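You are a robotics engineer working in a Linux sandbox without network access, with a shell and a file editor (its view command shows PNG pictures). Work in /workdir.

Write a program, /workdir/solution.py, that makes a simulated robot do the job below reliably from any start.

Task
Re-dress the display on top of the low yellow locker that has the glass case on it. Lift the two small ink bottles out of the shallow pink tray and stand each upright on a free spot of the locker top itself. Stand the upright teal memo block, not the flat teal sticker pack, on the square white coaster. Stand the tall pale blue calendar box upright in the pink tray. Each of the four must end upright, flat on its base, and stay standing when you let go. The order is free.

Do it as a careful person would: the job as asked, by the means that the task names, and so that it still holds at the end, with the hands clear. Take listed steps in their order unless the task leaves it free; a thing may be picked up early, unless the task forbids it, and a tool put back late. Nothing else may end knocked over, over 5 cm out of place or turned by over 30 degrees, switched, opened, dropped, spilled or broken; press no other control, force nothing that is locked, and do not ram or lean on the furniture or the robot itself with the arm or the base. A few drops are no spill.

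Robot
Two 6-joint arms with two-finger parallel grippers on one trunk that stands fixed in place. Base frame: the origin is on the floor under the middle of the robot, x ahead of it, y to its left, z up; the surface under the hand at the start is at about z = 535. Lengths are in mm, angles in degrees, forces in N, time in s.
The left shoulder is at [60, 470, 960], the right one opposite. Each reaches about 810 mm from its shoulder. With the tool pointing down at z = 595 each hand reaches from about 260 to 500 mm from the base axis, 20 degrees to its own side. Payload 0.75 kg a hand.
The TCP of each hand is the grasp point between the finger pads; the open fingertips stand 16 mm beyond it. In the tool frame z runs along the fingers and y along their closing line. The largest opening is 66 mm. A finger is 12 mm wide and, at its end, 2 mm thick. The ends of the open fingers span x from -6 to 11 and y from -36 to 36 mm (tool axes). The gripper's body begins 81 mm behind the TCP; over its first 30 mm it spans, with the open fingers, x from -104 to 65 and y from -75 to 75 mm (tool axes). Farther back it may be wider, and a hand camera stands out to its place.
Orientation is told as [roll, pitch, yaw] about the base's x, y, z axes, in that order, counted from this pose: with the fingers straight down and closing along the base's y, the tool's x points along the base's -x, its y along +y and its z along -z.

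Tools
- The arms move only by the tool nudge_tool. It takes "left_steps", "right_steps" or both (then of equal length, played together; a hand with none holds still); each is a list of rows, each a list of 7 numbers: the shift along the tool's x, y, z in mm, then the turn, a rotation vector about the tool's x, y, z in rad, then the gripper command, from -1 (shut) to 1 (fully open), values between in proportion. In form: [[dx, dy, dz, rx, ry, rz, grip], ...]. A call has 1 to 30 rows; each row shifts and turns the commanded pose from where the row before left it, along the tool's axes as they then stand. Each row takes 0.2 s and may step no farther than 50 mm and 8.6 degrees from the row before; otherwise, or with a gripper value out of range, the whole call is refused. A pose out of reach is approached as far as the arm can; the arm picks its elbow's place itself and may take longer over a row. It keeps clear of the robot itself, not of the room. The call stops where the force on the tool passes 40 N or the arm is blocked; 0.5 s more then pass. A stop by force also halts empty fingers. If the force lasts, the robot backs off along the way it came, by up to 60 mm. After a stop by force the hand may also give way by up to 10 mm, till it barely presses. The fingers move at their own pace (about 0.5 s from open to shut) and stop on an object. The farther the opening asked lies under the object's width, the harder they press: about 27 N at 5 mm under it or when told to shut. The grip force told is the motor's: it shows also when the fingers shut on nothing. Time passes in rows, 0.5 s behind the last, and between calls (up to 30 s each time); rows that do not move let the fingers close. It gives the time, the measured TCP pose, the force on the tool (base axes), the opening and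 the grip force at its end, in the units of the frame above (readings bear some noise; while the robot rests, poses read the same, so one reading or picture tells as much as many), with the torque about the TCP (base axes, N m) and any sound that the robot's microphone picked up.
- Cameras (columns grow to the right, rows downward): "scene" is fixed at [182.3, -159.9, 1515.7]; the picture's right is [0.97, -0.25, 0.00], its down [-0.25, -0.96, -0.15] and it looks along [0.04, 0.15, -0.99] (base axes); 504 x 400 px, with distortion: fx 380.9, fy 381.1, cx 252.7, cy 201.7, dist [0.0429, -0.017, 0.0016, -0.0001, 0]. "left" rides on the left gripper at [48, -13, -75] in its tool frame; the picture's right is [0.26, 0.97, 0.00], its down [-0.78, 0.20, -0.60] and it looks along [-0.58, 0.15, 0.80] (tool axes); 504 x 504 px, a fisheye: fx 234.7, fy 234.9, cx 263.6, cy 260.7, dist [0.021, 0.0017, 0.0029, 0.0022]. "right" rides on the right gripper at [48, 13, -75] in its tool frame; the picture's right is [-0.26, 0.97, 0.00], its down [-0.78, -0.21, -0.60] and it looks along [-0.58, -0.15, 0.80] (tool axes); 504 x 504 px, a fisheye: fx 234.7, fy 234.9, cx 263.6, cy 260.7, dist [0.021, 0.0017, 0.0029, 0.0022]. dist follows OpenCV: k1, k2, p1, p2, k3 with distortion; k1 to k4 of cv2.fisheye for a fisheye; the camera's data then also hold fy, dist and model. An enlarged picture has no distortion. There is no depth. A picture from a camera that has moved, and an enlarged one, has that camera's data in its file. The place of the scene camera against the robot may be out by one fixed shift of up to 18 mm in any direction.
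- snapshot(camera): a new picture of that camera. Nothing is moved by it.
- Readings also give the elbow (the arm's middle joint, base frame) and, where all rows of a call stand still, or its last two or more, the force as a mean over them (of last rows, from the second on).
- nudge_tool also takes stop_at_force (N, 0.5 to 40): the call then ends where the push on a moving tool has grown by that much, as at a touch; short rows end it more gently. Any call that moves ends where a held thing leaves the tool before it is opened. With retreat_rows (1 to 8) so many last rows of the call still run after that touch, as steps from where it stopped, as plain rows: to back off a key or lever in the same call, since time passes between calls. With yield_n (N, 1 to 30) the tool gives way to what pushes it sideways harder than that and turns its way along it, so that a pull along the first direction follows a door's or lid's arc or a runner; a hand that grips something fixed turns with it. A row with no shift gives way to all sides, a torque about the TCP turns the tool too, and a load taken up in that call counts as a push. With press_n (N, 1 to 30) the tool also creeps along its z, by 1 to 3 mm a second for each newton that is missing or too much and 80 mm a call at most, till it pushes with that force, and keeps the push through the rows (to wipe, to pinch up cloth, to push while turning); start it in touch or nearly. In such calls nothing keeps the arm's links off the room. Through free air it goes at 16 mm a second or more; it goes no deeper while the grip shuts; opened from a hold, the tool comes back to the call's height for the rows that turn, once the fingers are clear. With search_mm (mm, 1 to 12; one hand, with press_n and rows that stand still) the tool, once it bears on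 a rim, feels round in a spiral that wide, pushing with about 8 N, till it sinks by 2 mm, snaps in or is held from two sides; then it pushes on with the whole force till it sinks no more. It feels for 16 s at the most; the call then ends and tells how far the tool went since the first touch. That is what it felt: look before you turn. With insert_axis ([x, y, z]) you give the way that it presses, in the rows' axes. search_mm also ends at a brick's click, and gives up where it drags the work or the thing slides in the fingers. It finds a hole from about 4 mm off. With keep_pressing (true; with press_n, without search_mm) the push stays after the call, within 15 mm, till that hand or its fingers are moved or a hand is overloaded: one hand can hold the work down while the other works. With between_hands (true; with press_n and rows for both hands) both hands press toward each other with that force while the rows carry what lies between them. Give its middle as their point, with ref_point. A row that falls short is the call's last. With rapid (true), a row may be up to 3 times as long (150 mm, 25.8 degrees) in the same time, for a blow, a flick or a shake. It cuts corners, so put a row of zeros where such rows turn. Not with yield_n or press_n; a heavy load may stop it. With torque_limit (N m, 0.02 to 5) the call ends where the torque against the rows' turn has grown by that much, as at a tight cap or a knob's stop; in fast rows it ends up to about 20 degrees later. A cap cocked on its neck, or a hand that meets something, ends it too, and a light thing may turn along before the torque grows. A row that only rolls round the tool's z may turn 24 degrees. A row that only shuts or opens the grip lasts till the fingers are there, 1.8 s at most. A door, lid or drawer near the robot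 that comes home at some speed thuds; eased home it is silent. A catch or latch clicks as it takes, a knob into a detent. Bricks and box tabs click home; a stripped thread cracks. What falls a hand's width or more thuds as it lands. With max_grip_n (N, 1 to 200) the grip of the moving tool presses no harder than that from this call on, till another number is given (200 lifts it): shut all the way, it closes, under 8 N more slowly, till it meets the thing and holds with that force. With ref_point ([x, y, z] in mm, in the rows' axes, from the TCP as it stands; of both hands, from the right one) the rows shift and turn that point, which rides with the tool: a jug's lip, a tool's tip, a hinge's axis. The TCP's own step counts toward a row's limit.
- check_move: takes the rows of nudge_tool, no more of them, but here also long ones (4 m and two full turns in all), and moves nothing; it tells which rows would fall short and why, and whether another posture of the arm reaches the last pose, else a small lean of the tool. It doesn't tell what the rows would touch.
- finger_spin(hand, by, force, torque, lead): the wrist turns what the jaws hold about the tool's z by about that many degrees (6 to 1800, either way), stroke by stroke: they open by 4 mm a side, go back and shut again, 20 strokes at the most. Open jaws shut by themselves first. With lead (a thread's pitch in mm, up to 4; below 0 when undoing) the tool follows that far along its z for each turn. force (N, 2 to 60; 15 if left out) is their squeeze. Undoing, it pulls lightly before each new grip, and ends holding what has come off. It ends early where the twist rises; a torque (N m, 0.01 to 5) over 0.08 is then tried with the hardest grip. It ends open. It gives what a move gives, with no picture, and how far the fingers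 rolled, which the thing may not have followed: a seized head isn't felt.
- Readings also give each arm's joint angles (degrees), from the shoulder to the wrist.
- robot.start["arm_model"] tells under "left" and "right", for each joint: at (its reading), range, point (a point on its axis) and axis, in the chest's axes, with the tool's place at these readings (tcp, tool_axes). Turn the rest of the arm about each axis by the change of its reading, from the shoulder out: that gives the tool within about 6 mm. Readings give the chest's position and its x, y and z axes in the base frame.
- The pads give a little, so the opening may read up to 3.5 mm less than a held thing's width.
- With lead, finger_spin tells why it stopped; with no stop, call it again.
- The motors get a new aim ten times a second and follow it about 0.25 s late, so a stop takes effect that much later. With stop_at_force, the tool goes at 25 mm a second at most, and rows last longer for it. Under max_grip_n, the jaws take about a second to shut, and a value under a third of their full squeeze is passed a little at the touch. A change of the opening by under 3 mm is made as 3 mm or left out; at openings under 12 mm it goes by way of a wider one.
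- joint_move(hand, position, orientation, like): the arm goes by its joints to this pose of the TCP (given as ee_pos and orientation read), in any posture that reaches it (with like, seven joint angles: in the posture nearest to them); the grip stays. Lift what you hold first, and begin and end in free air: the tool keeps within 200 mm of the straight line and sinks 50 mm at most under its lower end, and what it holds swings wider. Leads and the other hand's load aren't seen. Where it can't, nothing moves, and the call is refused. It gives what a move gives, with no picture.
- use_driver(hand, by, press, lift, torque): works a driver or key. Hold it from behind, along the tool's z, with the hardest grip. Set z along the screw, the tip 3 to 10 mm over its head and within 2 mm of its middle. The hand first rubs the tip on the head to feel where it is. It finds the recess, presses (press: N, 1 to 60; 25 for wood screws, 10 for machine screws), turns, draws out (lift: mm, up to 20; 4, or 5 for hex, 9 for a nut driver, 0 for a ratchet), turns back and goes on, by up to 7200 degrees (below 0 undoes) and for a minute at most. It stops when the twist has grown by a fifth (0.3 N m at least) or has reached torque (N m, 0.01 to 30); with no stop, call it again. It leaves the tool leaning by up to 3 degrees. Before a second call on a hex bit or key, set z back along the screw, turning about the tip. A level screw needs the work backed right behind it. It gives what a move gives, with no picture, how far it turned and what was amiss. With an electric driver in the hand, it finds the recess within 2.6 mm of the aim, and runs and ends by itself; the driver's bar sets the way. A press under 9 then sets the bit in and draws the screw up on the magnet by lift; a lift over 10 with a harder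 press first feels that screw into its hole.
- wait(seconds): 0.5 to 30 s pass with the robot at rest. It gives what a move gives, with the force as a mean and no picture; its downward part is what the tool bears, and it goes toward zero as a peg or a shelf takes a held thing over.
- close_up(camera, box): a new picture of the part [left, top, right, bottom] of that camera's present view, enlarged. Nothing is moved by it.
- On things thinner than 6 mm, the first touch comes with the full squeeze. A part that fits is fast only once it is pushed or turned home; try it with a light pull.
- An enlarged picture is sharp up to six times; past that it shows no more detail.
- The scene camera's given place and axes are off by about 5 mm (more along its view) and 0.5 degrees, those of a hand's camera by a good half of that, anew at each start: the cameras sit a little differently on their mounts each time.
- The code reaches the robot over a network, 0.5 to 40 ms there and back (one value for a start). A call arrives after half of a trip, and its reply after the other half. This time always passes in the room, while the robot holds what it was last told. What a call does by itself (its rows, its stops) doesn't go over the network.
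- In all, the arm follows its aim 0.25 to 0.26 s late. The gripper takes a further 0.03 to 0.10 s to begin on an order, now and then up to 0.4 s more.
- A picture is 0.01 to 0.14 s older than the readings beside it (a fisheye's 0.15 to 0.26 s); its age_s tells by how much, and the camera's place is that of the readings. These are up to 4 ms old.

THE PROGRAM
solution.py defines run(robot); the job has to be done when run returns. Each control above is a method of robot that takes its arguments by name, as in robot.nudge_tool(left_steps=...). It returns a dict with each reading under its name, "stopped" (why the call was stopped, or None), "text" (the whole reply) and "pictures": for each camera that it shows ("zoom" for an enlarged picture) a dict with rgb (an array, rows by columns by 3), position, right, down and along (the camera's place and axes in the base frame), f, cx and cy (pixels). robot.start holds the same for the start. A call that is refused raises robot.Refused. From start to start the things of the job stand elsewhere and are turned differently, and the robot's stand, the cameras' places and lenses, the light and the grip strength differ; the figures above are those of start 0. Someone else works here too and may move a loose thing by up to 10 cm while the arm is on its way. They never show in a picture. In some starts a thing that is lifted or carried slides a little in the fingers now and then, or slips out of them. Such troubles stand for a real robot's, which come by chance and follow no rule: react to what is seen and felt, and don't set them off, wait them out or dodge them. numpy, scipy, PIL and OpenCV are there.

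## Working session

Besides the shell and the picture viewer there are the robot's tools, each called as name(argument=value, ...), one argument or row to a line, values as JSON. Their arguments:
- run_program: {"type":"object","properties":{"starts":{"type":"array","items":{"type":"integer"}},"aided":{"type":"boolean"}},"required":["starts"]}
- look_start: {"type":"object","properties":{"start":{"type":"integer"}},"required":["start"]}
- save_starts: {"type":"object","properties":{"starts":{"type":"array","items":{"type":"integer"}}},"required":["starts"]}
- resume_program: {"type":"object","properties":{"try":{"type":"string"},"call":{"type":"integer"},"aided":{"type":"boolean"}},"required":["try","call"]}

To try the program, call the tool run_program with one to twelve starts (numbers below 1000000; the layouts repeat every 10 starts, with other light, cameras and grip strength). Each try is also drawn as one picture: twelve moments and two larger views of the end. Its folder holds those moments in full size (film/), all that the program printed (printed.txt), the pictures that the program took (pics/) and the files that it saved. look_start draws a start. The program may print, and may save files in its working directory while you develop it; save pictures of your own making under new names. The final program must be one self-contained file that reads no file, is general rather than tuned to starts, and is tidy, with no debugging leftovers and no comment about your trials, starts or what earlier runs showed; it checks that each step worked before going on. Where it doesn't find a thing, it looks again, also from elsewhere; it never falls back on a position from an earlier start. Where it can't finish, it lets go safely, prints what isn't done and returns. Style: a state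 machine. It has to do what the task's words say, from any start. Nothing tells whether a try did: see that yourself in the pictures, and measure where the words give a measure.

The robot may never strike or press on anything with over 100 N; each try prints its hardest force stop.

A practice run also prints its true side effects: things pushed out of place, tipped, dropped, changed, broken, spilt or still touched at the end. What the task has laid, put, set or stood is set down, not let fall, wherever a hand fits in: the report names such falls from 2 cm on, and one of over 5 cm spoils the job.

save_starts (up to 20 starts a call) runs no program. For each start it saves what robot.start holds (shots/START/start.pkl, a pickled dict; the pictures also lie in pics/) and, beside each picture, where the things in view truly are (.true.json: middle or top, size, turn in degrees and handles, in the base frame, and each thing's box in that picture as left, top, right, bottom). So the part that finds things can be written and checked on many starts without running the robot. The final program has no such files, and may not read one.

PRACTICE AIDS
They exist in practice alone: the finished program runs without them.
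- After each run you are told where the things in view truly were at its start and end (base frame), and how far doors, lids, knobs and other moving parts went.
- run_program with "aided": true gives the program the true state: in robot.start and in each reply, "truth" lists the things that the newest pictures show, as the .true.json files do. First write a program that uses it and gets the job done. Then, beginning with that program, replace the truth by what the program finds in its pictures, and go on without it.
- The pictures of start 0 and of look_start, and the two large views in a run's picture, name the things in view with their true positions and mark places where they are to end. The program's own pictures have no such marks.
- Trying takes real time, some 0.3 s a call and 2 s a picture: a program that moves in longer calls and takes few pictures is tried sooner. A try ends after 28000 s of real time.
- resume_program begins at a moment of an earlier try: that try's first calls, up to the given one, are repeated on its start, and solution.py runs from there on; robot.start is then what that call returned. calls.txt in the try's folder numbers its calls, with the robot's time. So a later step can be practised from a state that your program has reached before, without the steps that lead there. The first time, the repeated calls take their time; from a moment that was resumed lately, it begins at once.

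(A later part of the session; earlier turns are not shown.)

```bash
cd /workdir && ls && wc -l src/*.py dev/*.py && cat src/a_geometry.py src/b_things.py src/c_view.py
```

```text
dev
pics
runs
shots
solution.py
src
start0
view
  161 src/a_geometry.py
   79 src/b_things.py
  166 src/c_view.py
  154 src/d_arm.py
  290 src/e_world.py
  179 src/f_plan.py
  254 src/g_job.py
   22 dev/col.py
   38 dev/col2.py
   34 dev/env.py
   64 dev/fit0.py
   23 dev/kin.py
   15 dev/lag.py
   42 dev/lib.py
   28 dev/meas.py
   11 dev/mont.py
    6 dev/ov.py
   20 dev/show.py
   11 dev/summ.py
   18 dev/t_arm.py
   13 dev/t_bot.py
   12 dev/t_det.py
   11 dev/t_like.py
   16 dev/t_log.py
   25 dev/t_plan.py
   46 dev/tail.py
   19 dev/v.py
 1757 total
"""Re-dress the display on the yellow locker.

The arms read their own pose only roughly, so every picture is matched against
the outlines of the known things: one filter keeps the poses of the things and
the errors of the cameras. A state machine then moves one thing at a time and
looks again after every step. Lengths are in mm, angles in rad.
"""
import itertools

import cv2
import numpy as np
from scipy.spatial import ConvexHull
from scipy.spatial.transform import Rotation

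TOP = 535.0  # height of the locker top
DEG = np.pi / 180
TOOL_DOWN = np.diag([-1.0, 1.0, -1.0, 1.0])
HANDS = ("left", "right")
BARRED = 1000.0  # the cost of what cannot be done


# ------------------------------------------------------------------ geometry

def frame(shift=(0, 0, 0), turn=(0, 0, 0)):
    """Poses (..., 4, 4) from shifts and rotation vectors."""
    shift, turn = np.broadcast_arrays(np.asarray(shift, float), np.asarray(turn, float))
    pose = np.zeros(shift.shape[:-1] + (4, 4))
    rotation = Rotation.from_rotvec(turn.reshape(-1, 3).copy()).as_matrix()
    pose[..., :3, :3] = rotation.reshape(shift.shape + (3,))
    pose[..., :3, 3] = shift
    pose[..., 3, 3] = 1
    return pose


def vec(x, y, z):
    return np.stack(np.broadcast_arrays(x, y, z), -1).astype(float)


def flat(x, y, z, yaw):
    """Level poses."""
    return frame(vec(x, y, z), vec(0, 0, yaw))


def grid(*axes):
    """All combinations of the given values, one flat array for each."""
    return [a.ravel() for a in np.meshgrid(*axes, indexing="ij")]


def unit(v):
    return v / (np.linalg.norm(v, axis=-1, keepdims=True) + 1e-12)


def ramp(x, zero, one):
    return np.clip((x - zero) / (one - zero), 0, 1)


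def turned(pose, vectors):
    return vectors @ np.swapaxes(pose[..., :3, :3], -1, -2)


def placed(pose, points):
    return turned(pose, points) + pose[..., None, :3, 3]


def inverse(pose):
    back = np.zeros_like(pose)
    back[..., :3, :3] = np.swapaxes(pose[..., :3, :3], -1, -2)
    back[..., :3, 3] = -(back[..., :3, :3] @ pose[..., :3, 3:])[..., 0]
    back[..., 3, 3] = 1
    return back


def nudged(pose, step):
    """The pose shifted by step[:3] and turned about its own origin by step[3:] (base axes)."""
    step = np.asarray(step, float)
    new = frame(turn=step[..., 3:]) @ pose
    new[..., :3, 3] = pose[..., :3, 3] + step[..., :3]
    return new


def difference(start, end):
    """The step that nudged() needs to get from start to end."""
    rotation = end[..., :3, :3] @ np.swapaxes(start[..., :3, :3], -1, -2)
    turn = Rotation.from_matrix(rotation.reshape(-1, 3, 3)).as_rotvec().reshape(rotation.shape[:-1])
    return np.concatenate([end[..., :3, 3] - start[..., :3, 3], turn], -1)


def offset(start, end):
    """How far apart two poses are; a degree counts about as much as a millimetre."""
    return np.linalg.norm(difference(start, end) * (1, 1, 1, 50, 50, 50), axis=-1)


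def between(start, end, spin, shares):
    """Poses along the straight line from start to end that turn by spin about the vertical."""
    rest = difference(start, nudged(end, (0, 0, 0, 0, 0, -spin)))
    return nudged(nudged(start, shares[:, None] * rest), shares[:, None] * (0, 0, 0, 0, 0, spin))


def raised(pose, height):
    return frame(vec(0, 0, height)) @ pose


def block(x, y, z):
    """Corners of a box; each argument is a (low, high) pair or a centred size."""
    spans = [(-s / 2, s / 2) if np.isscalar(s) else s for s in (x, y, z)]
    return np.array(list(itertools.product(*spans)), float)


def drum(radius, low, high):
    angle, z = grid(np.arange(12) * 30 * DEG, [low, high])
    return vec(radius * np.cos(angle), radius * np.sin(angle), z)


class Solid:
    """A convex piece. One with a colour shows in pictures; one without is clear glass or robot."""

    def __init__(self, corners, colour=None, pitch=11.0, keep=None, roughness=0.4):
        hull = ConvexHull(corners)
        self.corners, self.colour, self.roughness = corners, colour, roughness
        self.centre = corners.mean(0)
        self.radius = np.linalg.norm(corners - self.centre, axis=1).max()
        self.planes = np.unique(hull.equations.round(5) + 0.0, axis=0)
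        points, tangents, faces = [], [], []
        for i, others in enumerate(hull.neighbors):
            for j in others[others > i]:
                normals = hull.equations[[i, j], :3]
                a, b = corners[np.intersect1d(hull.simplices[i], hull.simplices[j])]
                if normals[0] @ normals[1] > 0.9999 or (keep and not keep(a, b)):
                    continue
                count = max(1, round(np.linalg.norm(b - a) / pitch))
                points += [a + (b - a) * (k + 0.5) / count for k in range(count)]
                tangents += [unit(b - a)] * count
                faces += [normals] * count
        self.points, self.tangents, self.faces = map(np.array, (points, tangents, faces))
        self.skin = np.vstack([corners, self.points])

    def outline(self, pose, eye):
        """Edge points, their outward directions as seen from eye, and which lie on the silhouette."""
        points = placed(pose, self.points)
        sight = points - eye
        first, second = (turned(pose, self.faces[:, k]) for k in (0, 1))
        rim = ((first * sight).sum(-1) < 0) != ((second * sight).sum(-1) < 0)
        outward = unit(np.cross(turned(pose, self.tangents), sight))
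        outward *= np.sign((outward * (first + second)).sum(-1, keepdims=True))
        return points, outward, rim

    def distance(self, pose, points):
        """Distance of points from the piece, negative inside (a lower bound off its edges)."""
        local = placed(inverse(pose), points)
        return (local @ self.planes[:, :3].T + self.planes[:, 3]).max(-1)

    def hides(self, pose, eye, points, grow=0.0):
        """Which points cannot be seen from eye for this piece."""
        back = inverse(pose)
        start, end = (placed(back, p) @ self.planes[:, :3].T + self.planes[:, 3] - grow
                      for p in (eye[None], points))
        share = start / (start - end + 1e-12)
        enter = np.where(start > 0, np.where(end < 0, share, 2), 0).max(-1)
        leave = np.where((start <= 0) & (end > 0), share, 1).min(-1)
        return enter < leave


# -------------------------------------------------------------------- things

class Thing:
    """A known shape (origin in the middle of its base) and where it is believed to be."""

    def __init__(self, name, solids, size=None, period=180):
        self.name, self.solids, self.size = name, solids, size
        self.period = period * DEG  # it looks the same after this turn
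        self.furniture = name == "locker"
        self.shown = [s for s in solids if s.colour]
        self.skin = np.vstack([s.skin for s in solids])
        self.pose = None
        self.known = False  # found, and not missed since
        self.handled = False  # it may have been knocked over
        self.hold = None  # its pose in the tool frame while it is held
        self.visible = 0.0  # share of its outline that the last picture could show
        self.sighting = 0.0  # share of that which the picture confirmed
        self.pitch = 3.0 if self.shown[-1].radius < 30 else 5.0  # of the grid it is sought on

    @property
    def middle(self):
        return placed(self.pose, self.solids[0].centre[None])[0]

    @property
    def upright(self):
        return self.pose[2, 2] > np.cos(10 * DEG)

    def rests(self):
        """The ways in which it can lie on a level surface, the upright one first."""
        if self.size is None:
            return [np.eye(4)]
        ways = [frame(turn=turn) @ frame(-vec(0, 0, self.size[2] / 2))
                for turn in ((90 * DEG, 0, 0), (0, 90 * DEG, 0))]
        return [np.eye(4)] + [raised(way, -placed(way, self.skin)[:, 2].min()) for way in ways]


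def carton(name, size, colour, movable=False, period=180):
    solid = Solid(block(size[0], size[1], (0, size[2])), colour)
    return Thing(name, [solid], size if movable else None, period)


def bottle(name, body_colour, cap_colour):
    solids = [Solid(block(42, 34, (0, 38))),
              Solid(block(37, 29, (27, 36)), body_colour, 6, roughness=1.2),
              Solid(drum(13, 42, 56), cap_colour, 7)]
    return Thing(name, solids, (42, 34, 56))


def bookmark_glass(name, height, lean, middle, colour):
    strips = placed(frame(middle, (0, lean * DEG, 0)), block(7, 36, 200))
    return Thing(name, [Solid(drum(34, 0, height)), Solid(strips, colour, 14, roughness=2)], period=1)


LOCKER_DEPTH = 400.0


def make_things():
    def long_top_edge(a, b):
        return a[2] == b[2] == 0 and a[0] == b[0]

    locker = Solid(block(LOCKER_DEPTH, 1100, (-400, 0)), "yellow", 20, long_top_edge)
    wall = Solid(block((LOCKER_DEPTH / 2 + 22, 400), 1800, (0, 900)), pitch=2000)
    shelf = Solid(block((151, 312), 322, (110, 750)), "shelf blue", 25, lambda a, b: min(a[2], b[2]) < 750, 3)
    margin = Solid(block((151, 312), 440, (110, 750)), pitch=25)
    return [
        Thing("locker", [locker, shelf, margin, wall]),
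        carton("tray", (139.4, 109.4, 13.4), "pink"),
        carton("coaster", (95, 95, 4), "white", period=90),
        carton("memo block", (85, 30, 100), "teal", True),
        carton("calendar box", (120, 45, 110), "pale blue", True),
        bottle("white-capped bottle", "ink or white", "white"),
        bottle("black-capped bottle", "ink", "ink"),
        carton("teal sticker pack", (55, 75, 8), "mint"),
        carton("pink sticker pack", (55, 75, 8), "salmon"),
        bookmark_glass("tall glass", 130, 15, (13, 0, 105), "cream"),
        bookmark_glass("low glass", 75, 28, (31, 0, 98), "pale blue"),
    ]


# ------------------------------------------------------------------ pictures

def lens_pose(picture):
    axes = np.array([picture[k] for k in ("right", "down", "along")], float).T
    return frame(picture["position"], Rotation.from_matrix(axes).as_rotvec())


def largest_patch(pixels):
    """The filled hull of the largest group of these pixels."""
    pixels = cv2.medianBlur(pixels.astype(np.uint8), 3)
    patch = np.zeros(pixels.shape, np.float32)
    if pixels.any():
        groups = cv2.connectedComponents(cv2.dilate(pixels, np.ones((13, 13))))[1] * pixels
        largest = groups == 1 + np.argmax(np.bincount(groups.ravel())[1:])
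        cv2.fillConvexPoly(patch, cv2.convexHull(cv2.findNonZero(largest.astype(np.uint8))), 1)
    return patch


class View:
    """One picture with its lens. Colours are told relative to the locker's yellow."""

    def __init__(self, picture):
        self.lens = picture
        self.f = picture["f"]
        self.pose = lens_pose(picture)
        self.screens = []  # (solid, pose, grow) of the robot's parts
        self.rgb = picture["rgb"].astype(np.float32)
        self.colours = self.classify()
        self.inside = np.zeros(self.rgb.shape[:2], np.float32)
        self.inside[3:-3, 3:-3] = 1
        if picture.get("model") == "fisheye":
            row, column = np.indices(self.inside.shape)
            self.inside *= np.hypot(column - picture["cx"], row - picture["cy"]) < 1.11 * self.f

    def classify(self):
        """For each colour, how well each pixel fits it (0 to 1)."""
        log = np.log(cv2.GaussianBlur(self.rgb, (0, 0), 0.7) + 6)
        light, red, blue = log[..., 1], log[..., 0] - log[..., 1], log[..., 2] - log[..., 1]
        top = (blue < -0.35) & (np.abs(red - 0.07) < 0.2) & (light > np.log(50))
        if top.sum() > 500:
            top &= light >= np.percentile(light[top], 40)
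            typical = [np.median(c[top]) for c in (light, red, blue)]
        else:
            typical = np.log(150), 0.1, -0.56
        light, red, blue = (c - np.float32(t) for c, t in zip((light, red, blue), typical))
        blue = blue * np.float32(-0.56 / typical[2])

        def band(x, a, b, c, d):
            return np.minimum(ramp(x, a, b), ramp(x, d, c))

        lit = ramp(light, -1.6, -1.3)
        pale = ramp(blue, 0.22, 0.36) * ramp(light, -1.0, -0.7)
        yellow = ramp(blue, 0.28, 0.16) * band(red, -0.28, -0.18, 0.1, 0.18) * lit
        pink = ramp(red, 0.07, 0.16) * ramp(blue, 0.16, 0.3) * ramp(light + red, -1.4, -1.1)
        ground = np.maximum(yellow, pink)
        return {
            "yellow": yellow,
            "pink": pink,
            "teal": ramp(red, -0.25, -0.36) * band(blue, 0.08, 0.2, 0.62, 0.75) * lit,
            "white": pale * band(red, -0.26, -0.19, 0.0, 0.07),
            "cream": pale * band(red, -0.16, -0.11, 0.07, 0.14),
            "pale blue": pale * band(red, -0.42, -0.32, -0.07, 0.0) * ramp(blue, 0.3, 0.48),
            "mint": pale * band(red, -0.4, -0.33, -0.17, -0.1) * ramp(blue, 0.66, 0.58),
            "salmon": pale * band(red, 0.0, 0.06, 0.18, 0.25),
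            "ink": ramp(light + red, -0.15, -0.5) * (1 - ground),
            "ink or white": 1 - ground,
            "shelf blue": largest_patch((blue - red > 1.02) & (blue > 0.68) & (lit > 0.5)),
            "ground": ground,
        }

    @property
    def eye(self):
        return self.pose[:3, 3]

    def project(self, points):
        lens = self.lens
        x, y, z = np.moveaxis(((points - self.eye) @ self.pose[:3, :3]).astype(np.float32), -1, 0)
        k = [float(v) for v in lens.get("dist", [0] * 5)]
        if lens.get("model") == "fisheye":
            radius = np.hypot(x, y) + 1e-6
            angle = np.arctan2(radius, z)
            r2 = angle * angle
            scale = angle * (1 + r2 * (k[0] + r2 * (k[1] + r2 * (k[2] + r2 * k[3])))) / radius
            x, y = x * scale, y * scale
        else:
            x, y = (np.clip(c / np.maximum(z, 1), -2, 2) for c in (x, y))
            r2 = x * x + y * y
            scale = 1 + r2 * (k[0] + r2 * (k[1] + r2 * k[4]))
            x, y = (x * scale + 2 * k[2] * x * y + k[3] * (r2 + 2 * x * x),
                    y * scale + 2 * k[3] * x * y + k[2] * (r2 + 2 * y * y))
        return x * self.f + lens["cx"], y * lens.get("fy", self.f) + lens["cy"]

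    def sample(self, image, points):
        """The image's values where these points appear."""
        shape = points.shape[:-1]
        count = int(np.prod(shape))
        maps = [np.resize(c.astype(np.float32), (count // 1024 + 1, 1024))
                for c in self.project(points)]
        values = cv2.remap(image, *maps, cv2.INTER_LINEAR)
        return values.reshape((-1,) + image.shape[2:])[:count].reshape(shape + image.shape[2:])

    def sees(self, points, screens=()):
        """Which points are in the picture and neither behind the robot nor behind the screens."""
        seen = self.sample(self.inside, points) > 0.99
        for solid, pose, grow in [*self.screens, *screens]:
            seen[seen] = ~solid.hides(pose, self.eye, points[seen], grow)
        return seen

    def mask(self, solids):
        """The pixels that these (solid, pose) pairs cover."""
        covered = np.zeros(self.inside.shape, np.float32)
        for solid, pose in solids:
            points = placed(pose, solid.skin)
            points = points[unit(points - self.eye) @ self.pose[:3, 2] > 0.2]
            if len(points):
                hull = cv2.convexHull(np.stack(self.project(points), -1).round().astype(np.int32))
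                cv2.fillConvexPoly(covered, hull, 1)
        return covered

    def pixel(self, points):
        """The size of a pixel at these points."""
        return np.linalg.norm(points - self.eye, axis=-1, keepdims=True) / self.f

    def edges(self, colour, points, outward, reach):
        """How many pixels outward of each point this colour ends, and where an end was found."""
        step = outward * self.pixel(points)
        offsets = np.arange(-reach - 3, reach + 3.1, 0.5)
        lines = points[:, None] + step[:, None] * offsets[:, None]
        fit = self.sample(self.colours[colour], lines)
        mean = (fit[:, :-4] + fit[:, 1:-3] + fit[:, 2:-2] + fit[:, 3:-1] + fit[:, 4:]) / 5
        drop = mean[:, :-8] - mean[:, 8:] + 0.2 * (fit[:, 5:-7] - fit[:, 7:-5])
        best = np.argmax(drop * (1 - 0.4 * np.abs(offsets[6:-6]) / reach), 1)
        found = drop[np.arange(len(points)), best] > 0.45
        where = offsets[6:-6][best]
        for _ in range(2):  # the share of the inner colour, blind to shade on the background
            across = where[:, None] + np.arange(-3, 3.1, 0.5)
            rgb = self.sample(self.rgb, points[:, None] + step[:, None] * across[..., None])
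            outer = rgb[:, -2:].mean(1)
            contrast = rgb[:, :3].mean(1) - outer
            probe = contrast - 0.8 * unit(outer) * (contrast * unit(outer)).sum(1, keepdims=True)
            share = ((rgb[:, 2:-2] - outer[:, None]) * probe[:, None]).sum(2)
            share /= (contrast * probe).sum(1, keepdims=True) + 1e-6
            where = where - 2.25 + 0.5 * np.clip(share, 0, 1).sum(1)
        found &= np.linalg.norm(contrast, axis=1) > 12
        found &= self.sample(self.inside, points + step * (where[:, None] + 2)) > 0.99
        return where, found

    def likeness(self, thing, poses, colours):
        """For many poses: how well the thing's colours fill its outline and end there."""
        product = 1
        for solid in thing.shown:
            points, outward, rim = solid.outline(poses, self.eye)
            sight = unit(points - self.eye)
            for other in thing.shown:
                if other is not solid:
                    rim &= ~other.hides(poses, self.eye, points + 200 * sight * (other.colour == solid.colour))
            weight = rim * np.linalg.norm(np.cross(turned(poses, solid.tangents), sight), axis=-1)
            margin = outward * np.maximum(max(2.5, solid.radius / 45), 1.5 * self.pixel(points))
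            inner, outer = np.zeros((2,) + rim.shape)
            image = colours[solid.colour]
            around = (1 - 0.8 * image) * (1 if thing.furniture else 0.6 + 0.4 * self.colours["ground"])
            inner[rim] = self.sample(image, (points - margin)[rim])
            outer[rim] = self.sample(around, (points + margin)[rim])
            product = product * ((weight * inner * outer).sum(-1) + 0.3) / (weight.sum(-1) + 1)
        return product ** (1 / len(thing.shown))
```

```bash
cd /workdir && cat src/d_arm.py
```

```text
# ---------------------------------------------------------------------- arms

def finger(side):
    profile = ((16, -6, 6, 2.5), (-40, -12, 30, 15), (-58, -15, 33, 17), (-85, -15, 22, 20))
    return Solid(np.array([(x, side * y, z) for z, *span, thick in profile
                           for x in span for y in (0, thick)], float))


FINGERS = {side: finger(side) for side in (-1, 1)}
UPPER_ARM, FOREARM, WRIST = 305.9, 300.0, 200.0
LINK = Solid(block((-40, 330), 100, 120), pitch=400)
OPEN = 66.0
# Joints: waist, rise of the upper arm, bend of the elbow, then roll, pitch and roll of the wrist.
LOWEST = np.array([-150, 9.7, 15, -120, 12, -171]) * DEG
HIGHEST = np.array([150, 150, 150, 120, 120, 171]) * DEG
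EASY = np.array([10, 5, 15, 30, 15, 20]) * DEG  # a comfortable distance from those limits
SAG = np.array([0, 0.42, 0.1, 0, 0, 0]) * DEG  # a joint trails its command by SAG +- FRICTION
FRICTION = np.array([0.2, 0.9, 0.4, 0.25, 0.25, 0.25]) * DEG


class Trouble(Exception):
    """A step did not work."""


class Camera:
    """A camera on a carrier whose pose is read with a small error."""

    def __init__(self, name, read, picture):
        self.name, self.read = name, read
        self.mount = inverse(read) @ lens_pose(picture)
        self.error = np.zeros(6)
        self.last_look = read

    @property
    def pose(self):
        return nudged(self.read, self.error)


class Arm(Camera):
    """One arm. All poses that go in or out are true ones; the reading's error is allowed for."""

    def __init__(self, robot, name):
        self.robot, self.name = robot, name
        self.side = 1 if name == "left" else -1
        self.take(robot.start)
        super().__init__(name, self.read, robot.start["pictures"][name])
        self.shoulder = np.add(robot.start["chest position"], (60, 470 * self.side, 0))
        self.grip = 1.0
        self.slack = np.zeros(6)  # where in its friction band each joint is, -1 to 1
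        self.load = None
        self.body = [Solid(block((-24, 28), 150, (-112, -81))),
                     Solid(block(80, 80, (-240, -100)), pitch=20),
                     Solid(block((-104, -30), 46, (-145, -81))),
                     Solid(block((38, 65), sorted((0, -28 * self.side)), (-92, -62)))]

    def take(self, reply):
        self.read = frame(reply[f"{self.name}_ee_pos"])
        turn = Rotation.from_euler("xyz", reply[f"{self.name}_orientation"], degrees=True)
        self.read[:3, :3] = turn.as_matrix() @ TOOL_DOWN[:3, :3]
        self.opening = reply[f"{self.name}_gripper_width"]

    def parts(self, opening=None):
        """The hand's solids with their poses in the tool frame."""
        half = (self.opening if opening is None else opening) / 2
        return ([(solid, frame((0, side * half, 0))) for side, solid in FINGERS.items()]
                + [(solid, np.eye(4)) for solid in self.body])

    def links(self, joints):
        """Frames of upper arm, forearm and tool for these joint angles."""
        waist, rise, bend, roll, pitch, twist = np.moveaxis(joints, -1, 0)
        upper = frame(self.shoulder, vec(0, 0, waist)) @ frame(turn=vec(0, -rise, 0))
        fore = upper @ frame((UPPER_ARM, 0, 0), vec(0, bend, 0))
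        tool = (fore @ frame((FOREARM, 0, 0), vec(roll, 0, 0)) @ frame(turn=vec(0, pitch, 0))
                @ frame(turn=vec(twist, 0, 0)) @ frame((WRIST, 0, 0), (0, 90 * DEG, 0)))
        return upper, fore, tool

    def joints(self, poses):
        """The joint angles that the motors read at these poses."""
        poses = nudged(poses, -self.error)
        x, y, z = np.moveaxis(poses[..., :3, 3] - WRIST * poses[..., :3, 2] - self.shoulder, -1, 0)
        stretch = (x * x + y * y + z * z - UPPER_ARM ** 2 - FOREARM ** 2) / (2 * UPPER_ARM * FOREARM)
        waist, bend = np.arctan2(y, x), np.arccos(np.clip(stretch, -1, 1))
        rise = np.arctan2(z, np.hypot(x, y)) + np.arctan2(FOREARM * np.sin(bend),
                                                          UPPER_ARM + FOREARM * np.cos(bend))
        fore = frame(turn=vec(0, 0, waist)) @ frame(turn=vec(0, bend - rise, 0))
        m = inverse(fore) @ poses @ frame(turn=(0, -90 * DEG, 0))
        return np.stack([waist, rise, bend, np.arctan2(m[..., 1, 0], -m[..., 2, 0]),
                         np.arccos(np.clip(m[..., 0, 0], -1, 1)),
                         np.arctan2(m[..., 0, 1], m[..., 0, 2])], -1)

    def strain(self, poses):
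        """A cost for poses near the limits of the joints; BARRED or more beyond them."""
        joints = self.joints(poses)
        margin = np.minimum(joints - LOWEST, HIGHEST - joints)
        return (6 * ramp(margin, EASY, 0) ** 2 + BARRED * (margin < 0) * (1 - margin)).sum(-1)

    def follow(self, poses, **options):
        """Go through the poses, one a row, leading each joint by what friction holds it back."""
        joints = self.joints(np.array([self.pose, *poses]))
        if np.abs(np.diff(joints, axis=0)).max() > 90 * DEG:
            raise Trouble("the wrist cannot turn that way")
        slack = [self.slack]
        for change in np.diff(joints, axis=0):
            slack.append(np.clip(slack[-1] + change / (0.06 * DEG), -1, 1))
        commands = self.links(joints + SAG + FRICTION * np.array(slack))[2]
        rows = []
        for step in difference(np.eye(4), inverse(commands[:-1]) @ commands[1:]):
            count = int(max(np.linalg.norm(step[:3]) / 48, np.linalg.norm(step[3:]) / 0.145)) + 1
            rows += [np.r_[turned(frame(turn=-step[3:] * k / count), step[:3]), step[3:]] / count
                     for k in range(count)]
        self.slack = slack[-1]
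        self.play(rows + [np.zeros(6)] * 2, **options)

    def line(self, start, end, speed):
        """Poses in a straight line, at most speed mm or 7 degrees apart, with a soft start and end."""
        spin = self.spin(start, end)
        step = 10 * difference(*between(start, end, spin, np.array([0, 0.1])))
        length = max(np.linalg.norm(step[:3]) / speed, np.linalg.norm(step[3:]) / (7 * DEG))
        shares = np.linspace(0, 1, int(1.6 * length) + 3)[1:]
        return between(start, end, spin, shares - 0.095 * np.sin(2 * np.pi * shares))

    def move(self, *goals, speed=35.0, **options):
        corners = [self.pose, *goals]
        self.follow(np.concatenate([self.line(a, b, speed) for a, b in zip(corners, corners[1:])]), **options)

    def reach(self, goal, speed=12.0):
        """Move, and make up for what the soft joints fell short."""
        for _ in range(3):
            if offset(self.pose, goal) < 1.2:
                break
            self.move(goal, speed=speed)

    def spin(self, start, end):
        """The turn about the vertical from start to end, the way round that the wrist allows."""
        a, b = self.joints(np.array([start, end]))
        expected = (b - a) @ (1, 0, 0, -1, 0, -1)
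        m = end[:3, :3] @ start[:3, :3].T
        angle = np.arctan2(m[1, 0] - m[0, 1], m[0, 0] + m[1, 1])
        return expected + (angle - expected + np.pi) % (2 * np.pi) - np.pi

    def set_grip(self, opening, **options):
        self.grip = 2 * opening / OPEN - 1
        self.play([np.zeros(6)] * 4, **options)

    def play(self, rows, **options):
        for first in range(0, len(rows), 30):
            steps = [[*map(float, row), self.grip] for row in rows[first:first + 30]]
            reply = self.robot.nudge_tool(**{f"{self.name}_steps": steps}, **options)
            self.take(reply)
            if reply["stopped"]:
                self.slack = np.zeros(6)
                raise Trouble(f"the {self.name} arm stopped: {reply['stopped']}")
```

```bash
cd /workdir && cat src/e_world.py
```

```text
# --------------------------------------------------------------------- world

class Chart:
    """Where the locker top is bare, and where something other than the known things stands."""

    pitch = 4.0
    cells = vec(*np.meshgrid(np.arange(150, 720, pitch), np.arange(-700, 700, pitch), indexing="ij"), TOP)
    clutter_height = 105.0

    def __init__(self):
        self.seen, self.bare = np.zeros((2,) + self.cells.shape[:2])
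        self.to_clutter = self.to_doubt = np.zeros_like(self.seen)

    def add(self, view, things, inland):
        screens = [(solid, thing.pose, 9) for thing in things
                   for solid in (thing.shown[1:] if thing.furniture else thing.solids)]
        pixel = view.pixel(self.cells)[..., 0]
        seen = (inland > 15) & (pixel < 3.5) & (unit(view.eye - self.cells)[..., 2] > 0.6)
        seen[seen] = view.sees(self.cells[seen], screens)
        light = np.log(view.sample(cv2.GaussianBlur(view.rgb[..., 1], (0, 0), 0.7), self.cells) + 12)
        lines = cv2.morphologyEx(light, cv2.MORPH_BLACKHAT, np.ones((7, 7))) > 0.2
        self.seen += seen
        self.bare += seen & ~lines & (view.sample(view.colours["yellow"], self.cells) > 0.3)
        clutter = self.bare < 0.5 * self.seen
        groups = cv2.connectedComponents(cv2.dilate(clutter.astype(np.uint8), np.ones((3, 3))))[1] * clutter
        clutter &= np.bincount(groups.ravel())[groups] > 60
        self.to_clutter, self.to_doubt = (
            self.pitch * cv2.distanceTransform(free.astype(np.uint8), cv2.DIST_L2, 3)
            for free in (~clutter, ~clutter & (self.seen > 0)))

    def read(self, table, points):
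        index = np.rint((points[..., :2] - self.cells[0, 0, :2]) / self.pitch).astype(int)
        return table[tuple(np.moveaxis(np.clip(index, 0, np.array(table.shape) - 1), -1, 0))]

    def gap(self, points):
        return np.maximum(self.read(self.to_clutter, points), points[..., 2] - TOP - self.clutter_height)


SURE = 0.65  # a thing is confirmed when this share of its visible outline matches


class World:
    """Where the things stand and how far each camera is off, with one joint covariance."""

    def __init__(self, robot):
        self.robot = robot
        self.arms = [Arm(robot, name) for name in HANDS]
        picture = robot.start["pictures"]["scene"]
        self.scene = Camera("scene", lens_pose(picture), picture)
        self.things = {thing.name: thing for thing in make_things()}
        self.chart = Chart()
        members = [*self.things.values(), self.scene, *self.arms]
        self.slots = {member: slice(6 * i, 6 * i + 6) for i, member in enumerate(members)}
        self.spread = np.eye(6 * len(members))
        self.doubt(self.scene, 10, 0.6, afresh=True)
        for arm in self.arms:
            self.doubt(arm, 8, (2.5, 2.5, 5), afresh=True)

    @property
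    def known(self):
        return [thing for thing in self.things.values() if thing.known]

    def holder(self, thing):
        return next((arm for arm in self.arms if arm.load is thing), None)

    def doubt(self, member, shift, degrees, afresh=False):
        """Add to the uncertainty of a pose."""
        slot = self.slots[member]
        if afresh:
            self.spread[slot] = self.spread[:, slot] = 0
        sigma = np.r_[np.ones(3) * shift, np.ones(3) * degrees * DEG]
        self.spread[slot, slot] += np.diag(sigma ** 2)

    def put(self, thing, pose):
        """Start over with this pose for the thing."""
        thing.pose, thing.known = pose, True
        if self.holder(thing):
            thing.hold = inverse(self.holder(thing).pose) @ pose
            self.doubt(thing, 3, 3, afresh=True)
        elif thing.furniture:
            self.doubt(thing, (15, 15, 0.5), (0.1, 0.1, 1), afresh=True)
        elif thing.name.endswith("glass"):
            self.doubt(thing, (15, 15, 2), (1, 2, 15), afresh=True)
        else:
            self.doubt(thing, (15, 15, 0.5), (0.3, 0.3, 15), afresh=True)

    def attach(self, arm, thing):
        """The fingers have closed on the thing, which centres and squares it between them."""
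        arm.load = thing
        hold = inverse(arm.pose) @ thing.pose
        axis = hold[:3, np.argmax(np.abs(hold[1, :3]))]
        hold = nudged(hold, np.r_[0, 0, 0, np.cross(axis * np.sign(axis[1]), (0, 1, 0))])
        hold[1, 3] -= placed(hold, thing.solids[0].centre[None])[0, 1]
        self.put(thing, arm.pose @ hold)

    def detach(self, arm):
        """The fingers have let go; the thing is taken to stand where it was held."""
        self.refresh()
        thing, arm.load = arm.load, None
        if thing:
            yaw = np.arctan2(thing.pose[1, 0], thing.pose[0, 0])
            self.put(thing, flat(*thing.pose[:2, 3], self.floor(thing.pose[None, :3, 3])[0], yaw))

    def refresh(self):
        """Let held things ride with their hands."""
        for arm in self.arms:
            if arm.load:
                arm.load.pose = arm.pose @ arm.load.hold

    def shift(self, step):
        for member, slot in self.slots.items():
            if isinstance(member, Camera):
                member.error = member.error + step[slot]
            elif self.holder(member):
                hand = self.holder(member).pose
                member.hold = inverse(hand) @ nudged(hand @ member.hold, step[slot])
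            elif member.known:
                member.pose = nudged(member.pose, step[slot])
        self.refresh()

    def floor(self, points):
        """The height of what a thing would stand on at these points."""
        height = np.full(points.shape[:-1], TOP)
        for base in (self.things["tray"], self.things["coaster"]):
            if base.known:
                probe = vec(points[..., 0], points[..., 1], TOP + 2)
                height[base.solids[0].distance(base.pose, probe) < 0] = TOP + 4
        return height

    def inland(self, points):
        """How far these points lie from the long edges of the locker top."""
        locker = self.things["locker"]
        return LOCKER_DEPTH / 2 - np.abs(placed(inverse(locker.pose), points)[..., 0])

    # --- looking

    def look(self, camera, wanted=(), doubted=None):
        """Take a picture and bring everything up to date; wanted things are sought everywhere."""
        view = View(self.robot.snapshot(camera=camera.name)["pictures"][camera.name])
        self.digest(camera, view, wanted, doubted)
        if self.things["locker"].known:
            self.chart.add(view, self.known, self.inland(Chart.cells))

    def digest(self, camera, view, wanted=(), doubted=None):
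        self.refresh()
        if camera in self.arms:
            camera.read[:3, 3] += view.eye - (camera.read @ camera.mount)[:3, 3]
            way = difference(camera.last_look, camera.read) * (1, 1, 1, 200, 200, 25)
            way = min(np.linalg.norm(way), 200)
            self.doubt(camera, 0.4 + 0.04 * way, 0.15 + 0.015 * way)
            camera.last_look = camera.read
        for thing in self.known:
            if self.holder(thing):
                self.doubt(thing, 1.5, 1.5)
            else:
                self.doubt(thing, (0.3, 0.3, 0), (0, 0, 0.3))
        spread, total = self.fit(camera, view)
        for thing in self.things.values():
            missed = thing.known and thing.visible > 0.3 and thing.sighting < SURE and not thing.furniture
            if self.holder(thing) in (None, camera) and (missed or thing is doubted or (thing in wanted and not thing.known)):
                spread, total = self.retry(camera, view, thing, total) or (spread, total)
        self.spread = spread

    def retry(self, camera, view, thing, total):
        """Seek the thing anew and fit the picture again; undo that unless it then matches better."""
        pose = self.search(view, thing)
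        if pose is None:
            return None
        needed = 0.2 if thing.furniture else max(0.5, thing.sighting + 0.03) if thing.known else SURE
        before = [dict(vars(member)) for member in self.slots], self.spread.copy()
        self.shift(-total)
        self.put(thing, pose)
        result = self.fit(camera, view)
        if thing.sighting >= needed:
            return result
        for member, state in zip(self.slots, before[0]):
            vars(member).update(state)
        self.spread = before[1]
        self.aim(camera, view)
        return None

    def aim(self, camera, view):
        """Put the picture where its camera is believed to be, and note what the robot hides."""
        view.pose = camera.pose @ camera.mount
        view.screens = []
        for arm in self.arms:
            grow = 3 if arm is camera else 14
            view.screens += [(solid, arm.pose @ pose, grow) for solid, pose in arm.parts()
                             if solid.distance(arm.pose @ pose, view.eye[None]) > grow + 1]
            view.screens += [(LINK, pose, grow) for pose in arm.links(arm.joints(arm.pose))[:2]]

    def measure(self, camera, view, reach):
        """Rows of the linear system: how far each visible bit of outline is off, in pixels."""
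        self.aim(camera, view)
        rows, gaps, noise = [np.zeros((0, len(self.spread)))], [[]], [[]]
        solids = [(solid, thing) for thing in self.known for solid in thing.shown]
        for thing in self.known:
            thing.visible = thing.sighting = whole = shown = matched = 0
            if self.holder(thing) not in (None, camera):
                continue
            for solid in thing.shown:
                points, outward, rim = solid.outline(thing.pose, view.eye)
                whole += rim.sum()
                screens = [(other, owner.pose, 0.5 if owner is thing else 1.5)
                           for other, owner in solids if other is not solid]
                rim[rim] = view.sees(points[rim] + (0, 0, 2.5), screens)
                behind = points + 200 * unit(points - view.eye)
                for other, pose, grow in screens:
                    if other.colour == solid.colour:
                        rim[rim] = ~other.hides(pose, view.eye, behind[rim], grow)
                if not rim.any():
                    continue
                points, outward = points[rim], outward[rim]
                gap, found = view.edges(solid.colour, points, outward, reach)
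                pixel = view.pixel(points)
                row = np.zeros((len(points), len(self.spread)))
                for member, sign in ((thing, 1), (camera, 0 if self.holder(thing) else -1)):
                    lever = np.cross(points - member.pose[:3, 3], outward)
                    row[:, self.slots[member]] = sign * np.c_[outward, lever] / pixel
                sigma = np.hypot(0.5, solid.roughness / pixel[:, 0])
                shown += len(points)
                matched += (found & (np.abs(gap) < 2 * sigma + 0.3)).sum()
                rows.append(row[found])
                gaps.append(gap[found])
                noise.append(sigma[found])
            thing.visible, thing.sighting = shown / max(whole, 1), matched / max(shown, 1)
        return np.vstack(rows), np.concatenate(gaps), np.concatenate(noise)

    def fit(self, camera, view):
        """Move all poses till the outlines match the picture. Gives the covariance and the change."""
        prior = np.linalg.inv(self.spread)
        total = np.zeros(len(prior))
        for reach in (5, 4, 3, 3) if camera is self.scene else (24, 18, 12, 8, 5, 4, 4):
            rows, gaps, noise = self.measure(camera, view, reach)
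            step = np.zeros(len(prior))
            for _ in range(4):
                misfit = (gaps - rows @ step) / np.maximum(2 * noise, reach / 2 - 1)
                weighted = rows.T / (2 * noise * (1 + misfit ** 2)) ** 2
                information = prior + weighted @ rows
                step = np.linalg.solve(information, weighted @ gaps - prior @ total)
            self.shift(step)
            total += step
        self.measure(camera, view, 4)
        return np.linalg.inv(information), total

    def candidates(self, view, thing, image):
        """Poses in which the thing might be, going by where its colour shows."""
        if thing.furniture:
            x, y = grid(np.arange(340, 560, 5), np.arange(-400, 200, 7))
            return flat(x, y, TOP, 0)
        if self.holder(thing):
            along, down, tilt = grid(np.arange(-20, 21, 2), np.arange(-10, 31, 2), np.arange(-21, 22, 3))
            slides = frame(vec(along, 0, down), vec(0, tilt * DEG, 0))
            return self.holder(thing).pose @ slides @ thing.hold
        x, y = grid(np.arange(150, 700, thing.pitch), np.arange(-600, 600, thing.pitch))
        spots = vec(x, y, TOP)
        spots = spots[(self.inland(spots) > 10) & (view.pixel(spots)[:, 0] < thing.shown[-1].radius / 7.5)]
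        near = self.things["tray"].pose if thing.pose is None and "bottle" in thing.name else thing.pose
        if near is not None:
            spots = spots[np.linalg.norm(spots - near[:3, 3], axis=1) < 200]
        if thing.size:
            spots[:, 2] = self.floor(spots)
        solid, poses = thing.shown[-1], []
        probes = solid.centre + 0.7 * (solid.corners - solid.centre)
        for rest in thing.rests() if thing.handled else [np.eye(4)]:
            period = thing.period if rest[2, 2] > 0.9 else 2 * np.pi
            for yaw in np.arange(0, period - 0.01, 8 * DEG):
                turn = flat(0, 0, 0, yaw) @ rest
                filled = view.sample(image, spots[:, None] + placed(turn, probes)).mean(1)
                best = np.argsort(-filled)[:120]
                poses.append(frame(spots[best[filled[best] > 0.25]]) @ turn)
        return np.concatenate(poses)

    def search(self, view, thing):
        """The pose that explains the picture clearly better than the one believed, if there is one."""
        taken = [(solid, other.pose) for other in self.known for solid in other.shown
                 if other is not thing and other.sighting >= 0.5 and not other.furniture
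                 and (other.size or not thing.size or other.name != "tray")]
        free = 1 - view.mask(taken + [screen[:2] for screen in view.screens])
        colours = {solid.colour: view.colours[solid.colour] * free for solid in thing.shown}
        poses = self.candidates(view, thing, colours[thing.shown[-1].colour])
        if not len(poses):
            return None
        scores = view.likeness(thing, poses, colours)
        best = np.argmax(scores - 0.08 * (poses[:, 2, 2] < 0.5))
        before = view.likeness(thing, thing.pose[None], colours)[0] if thing.known else 0
        thing.score = scores[best]
        return poses[best] if scores[best] > max(0.06 if thing.furniture else 0.35 if thing.known else 0.5, before + 0.05) else None
```

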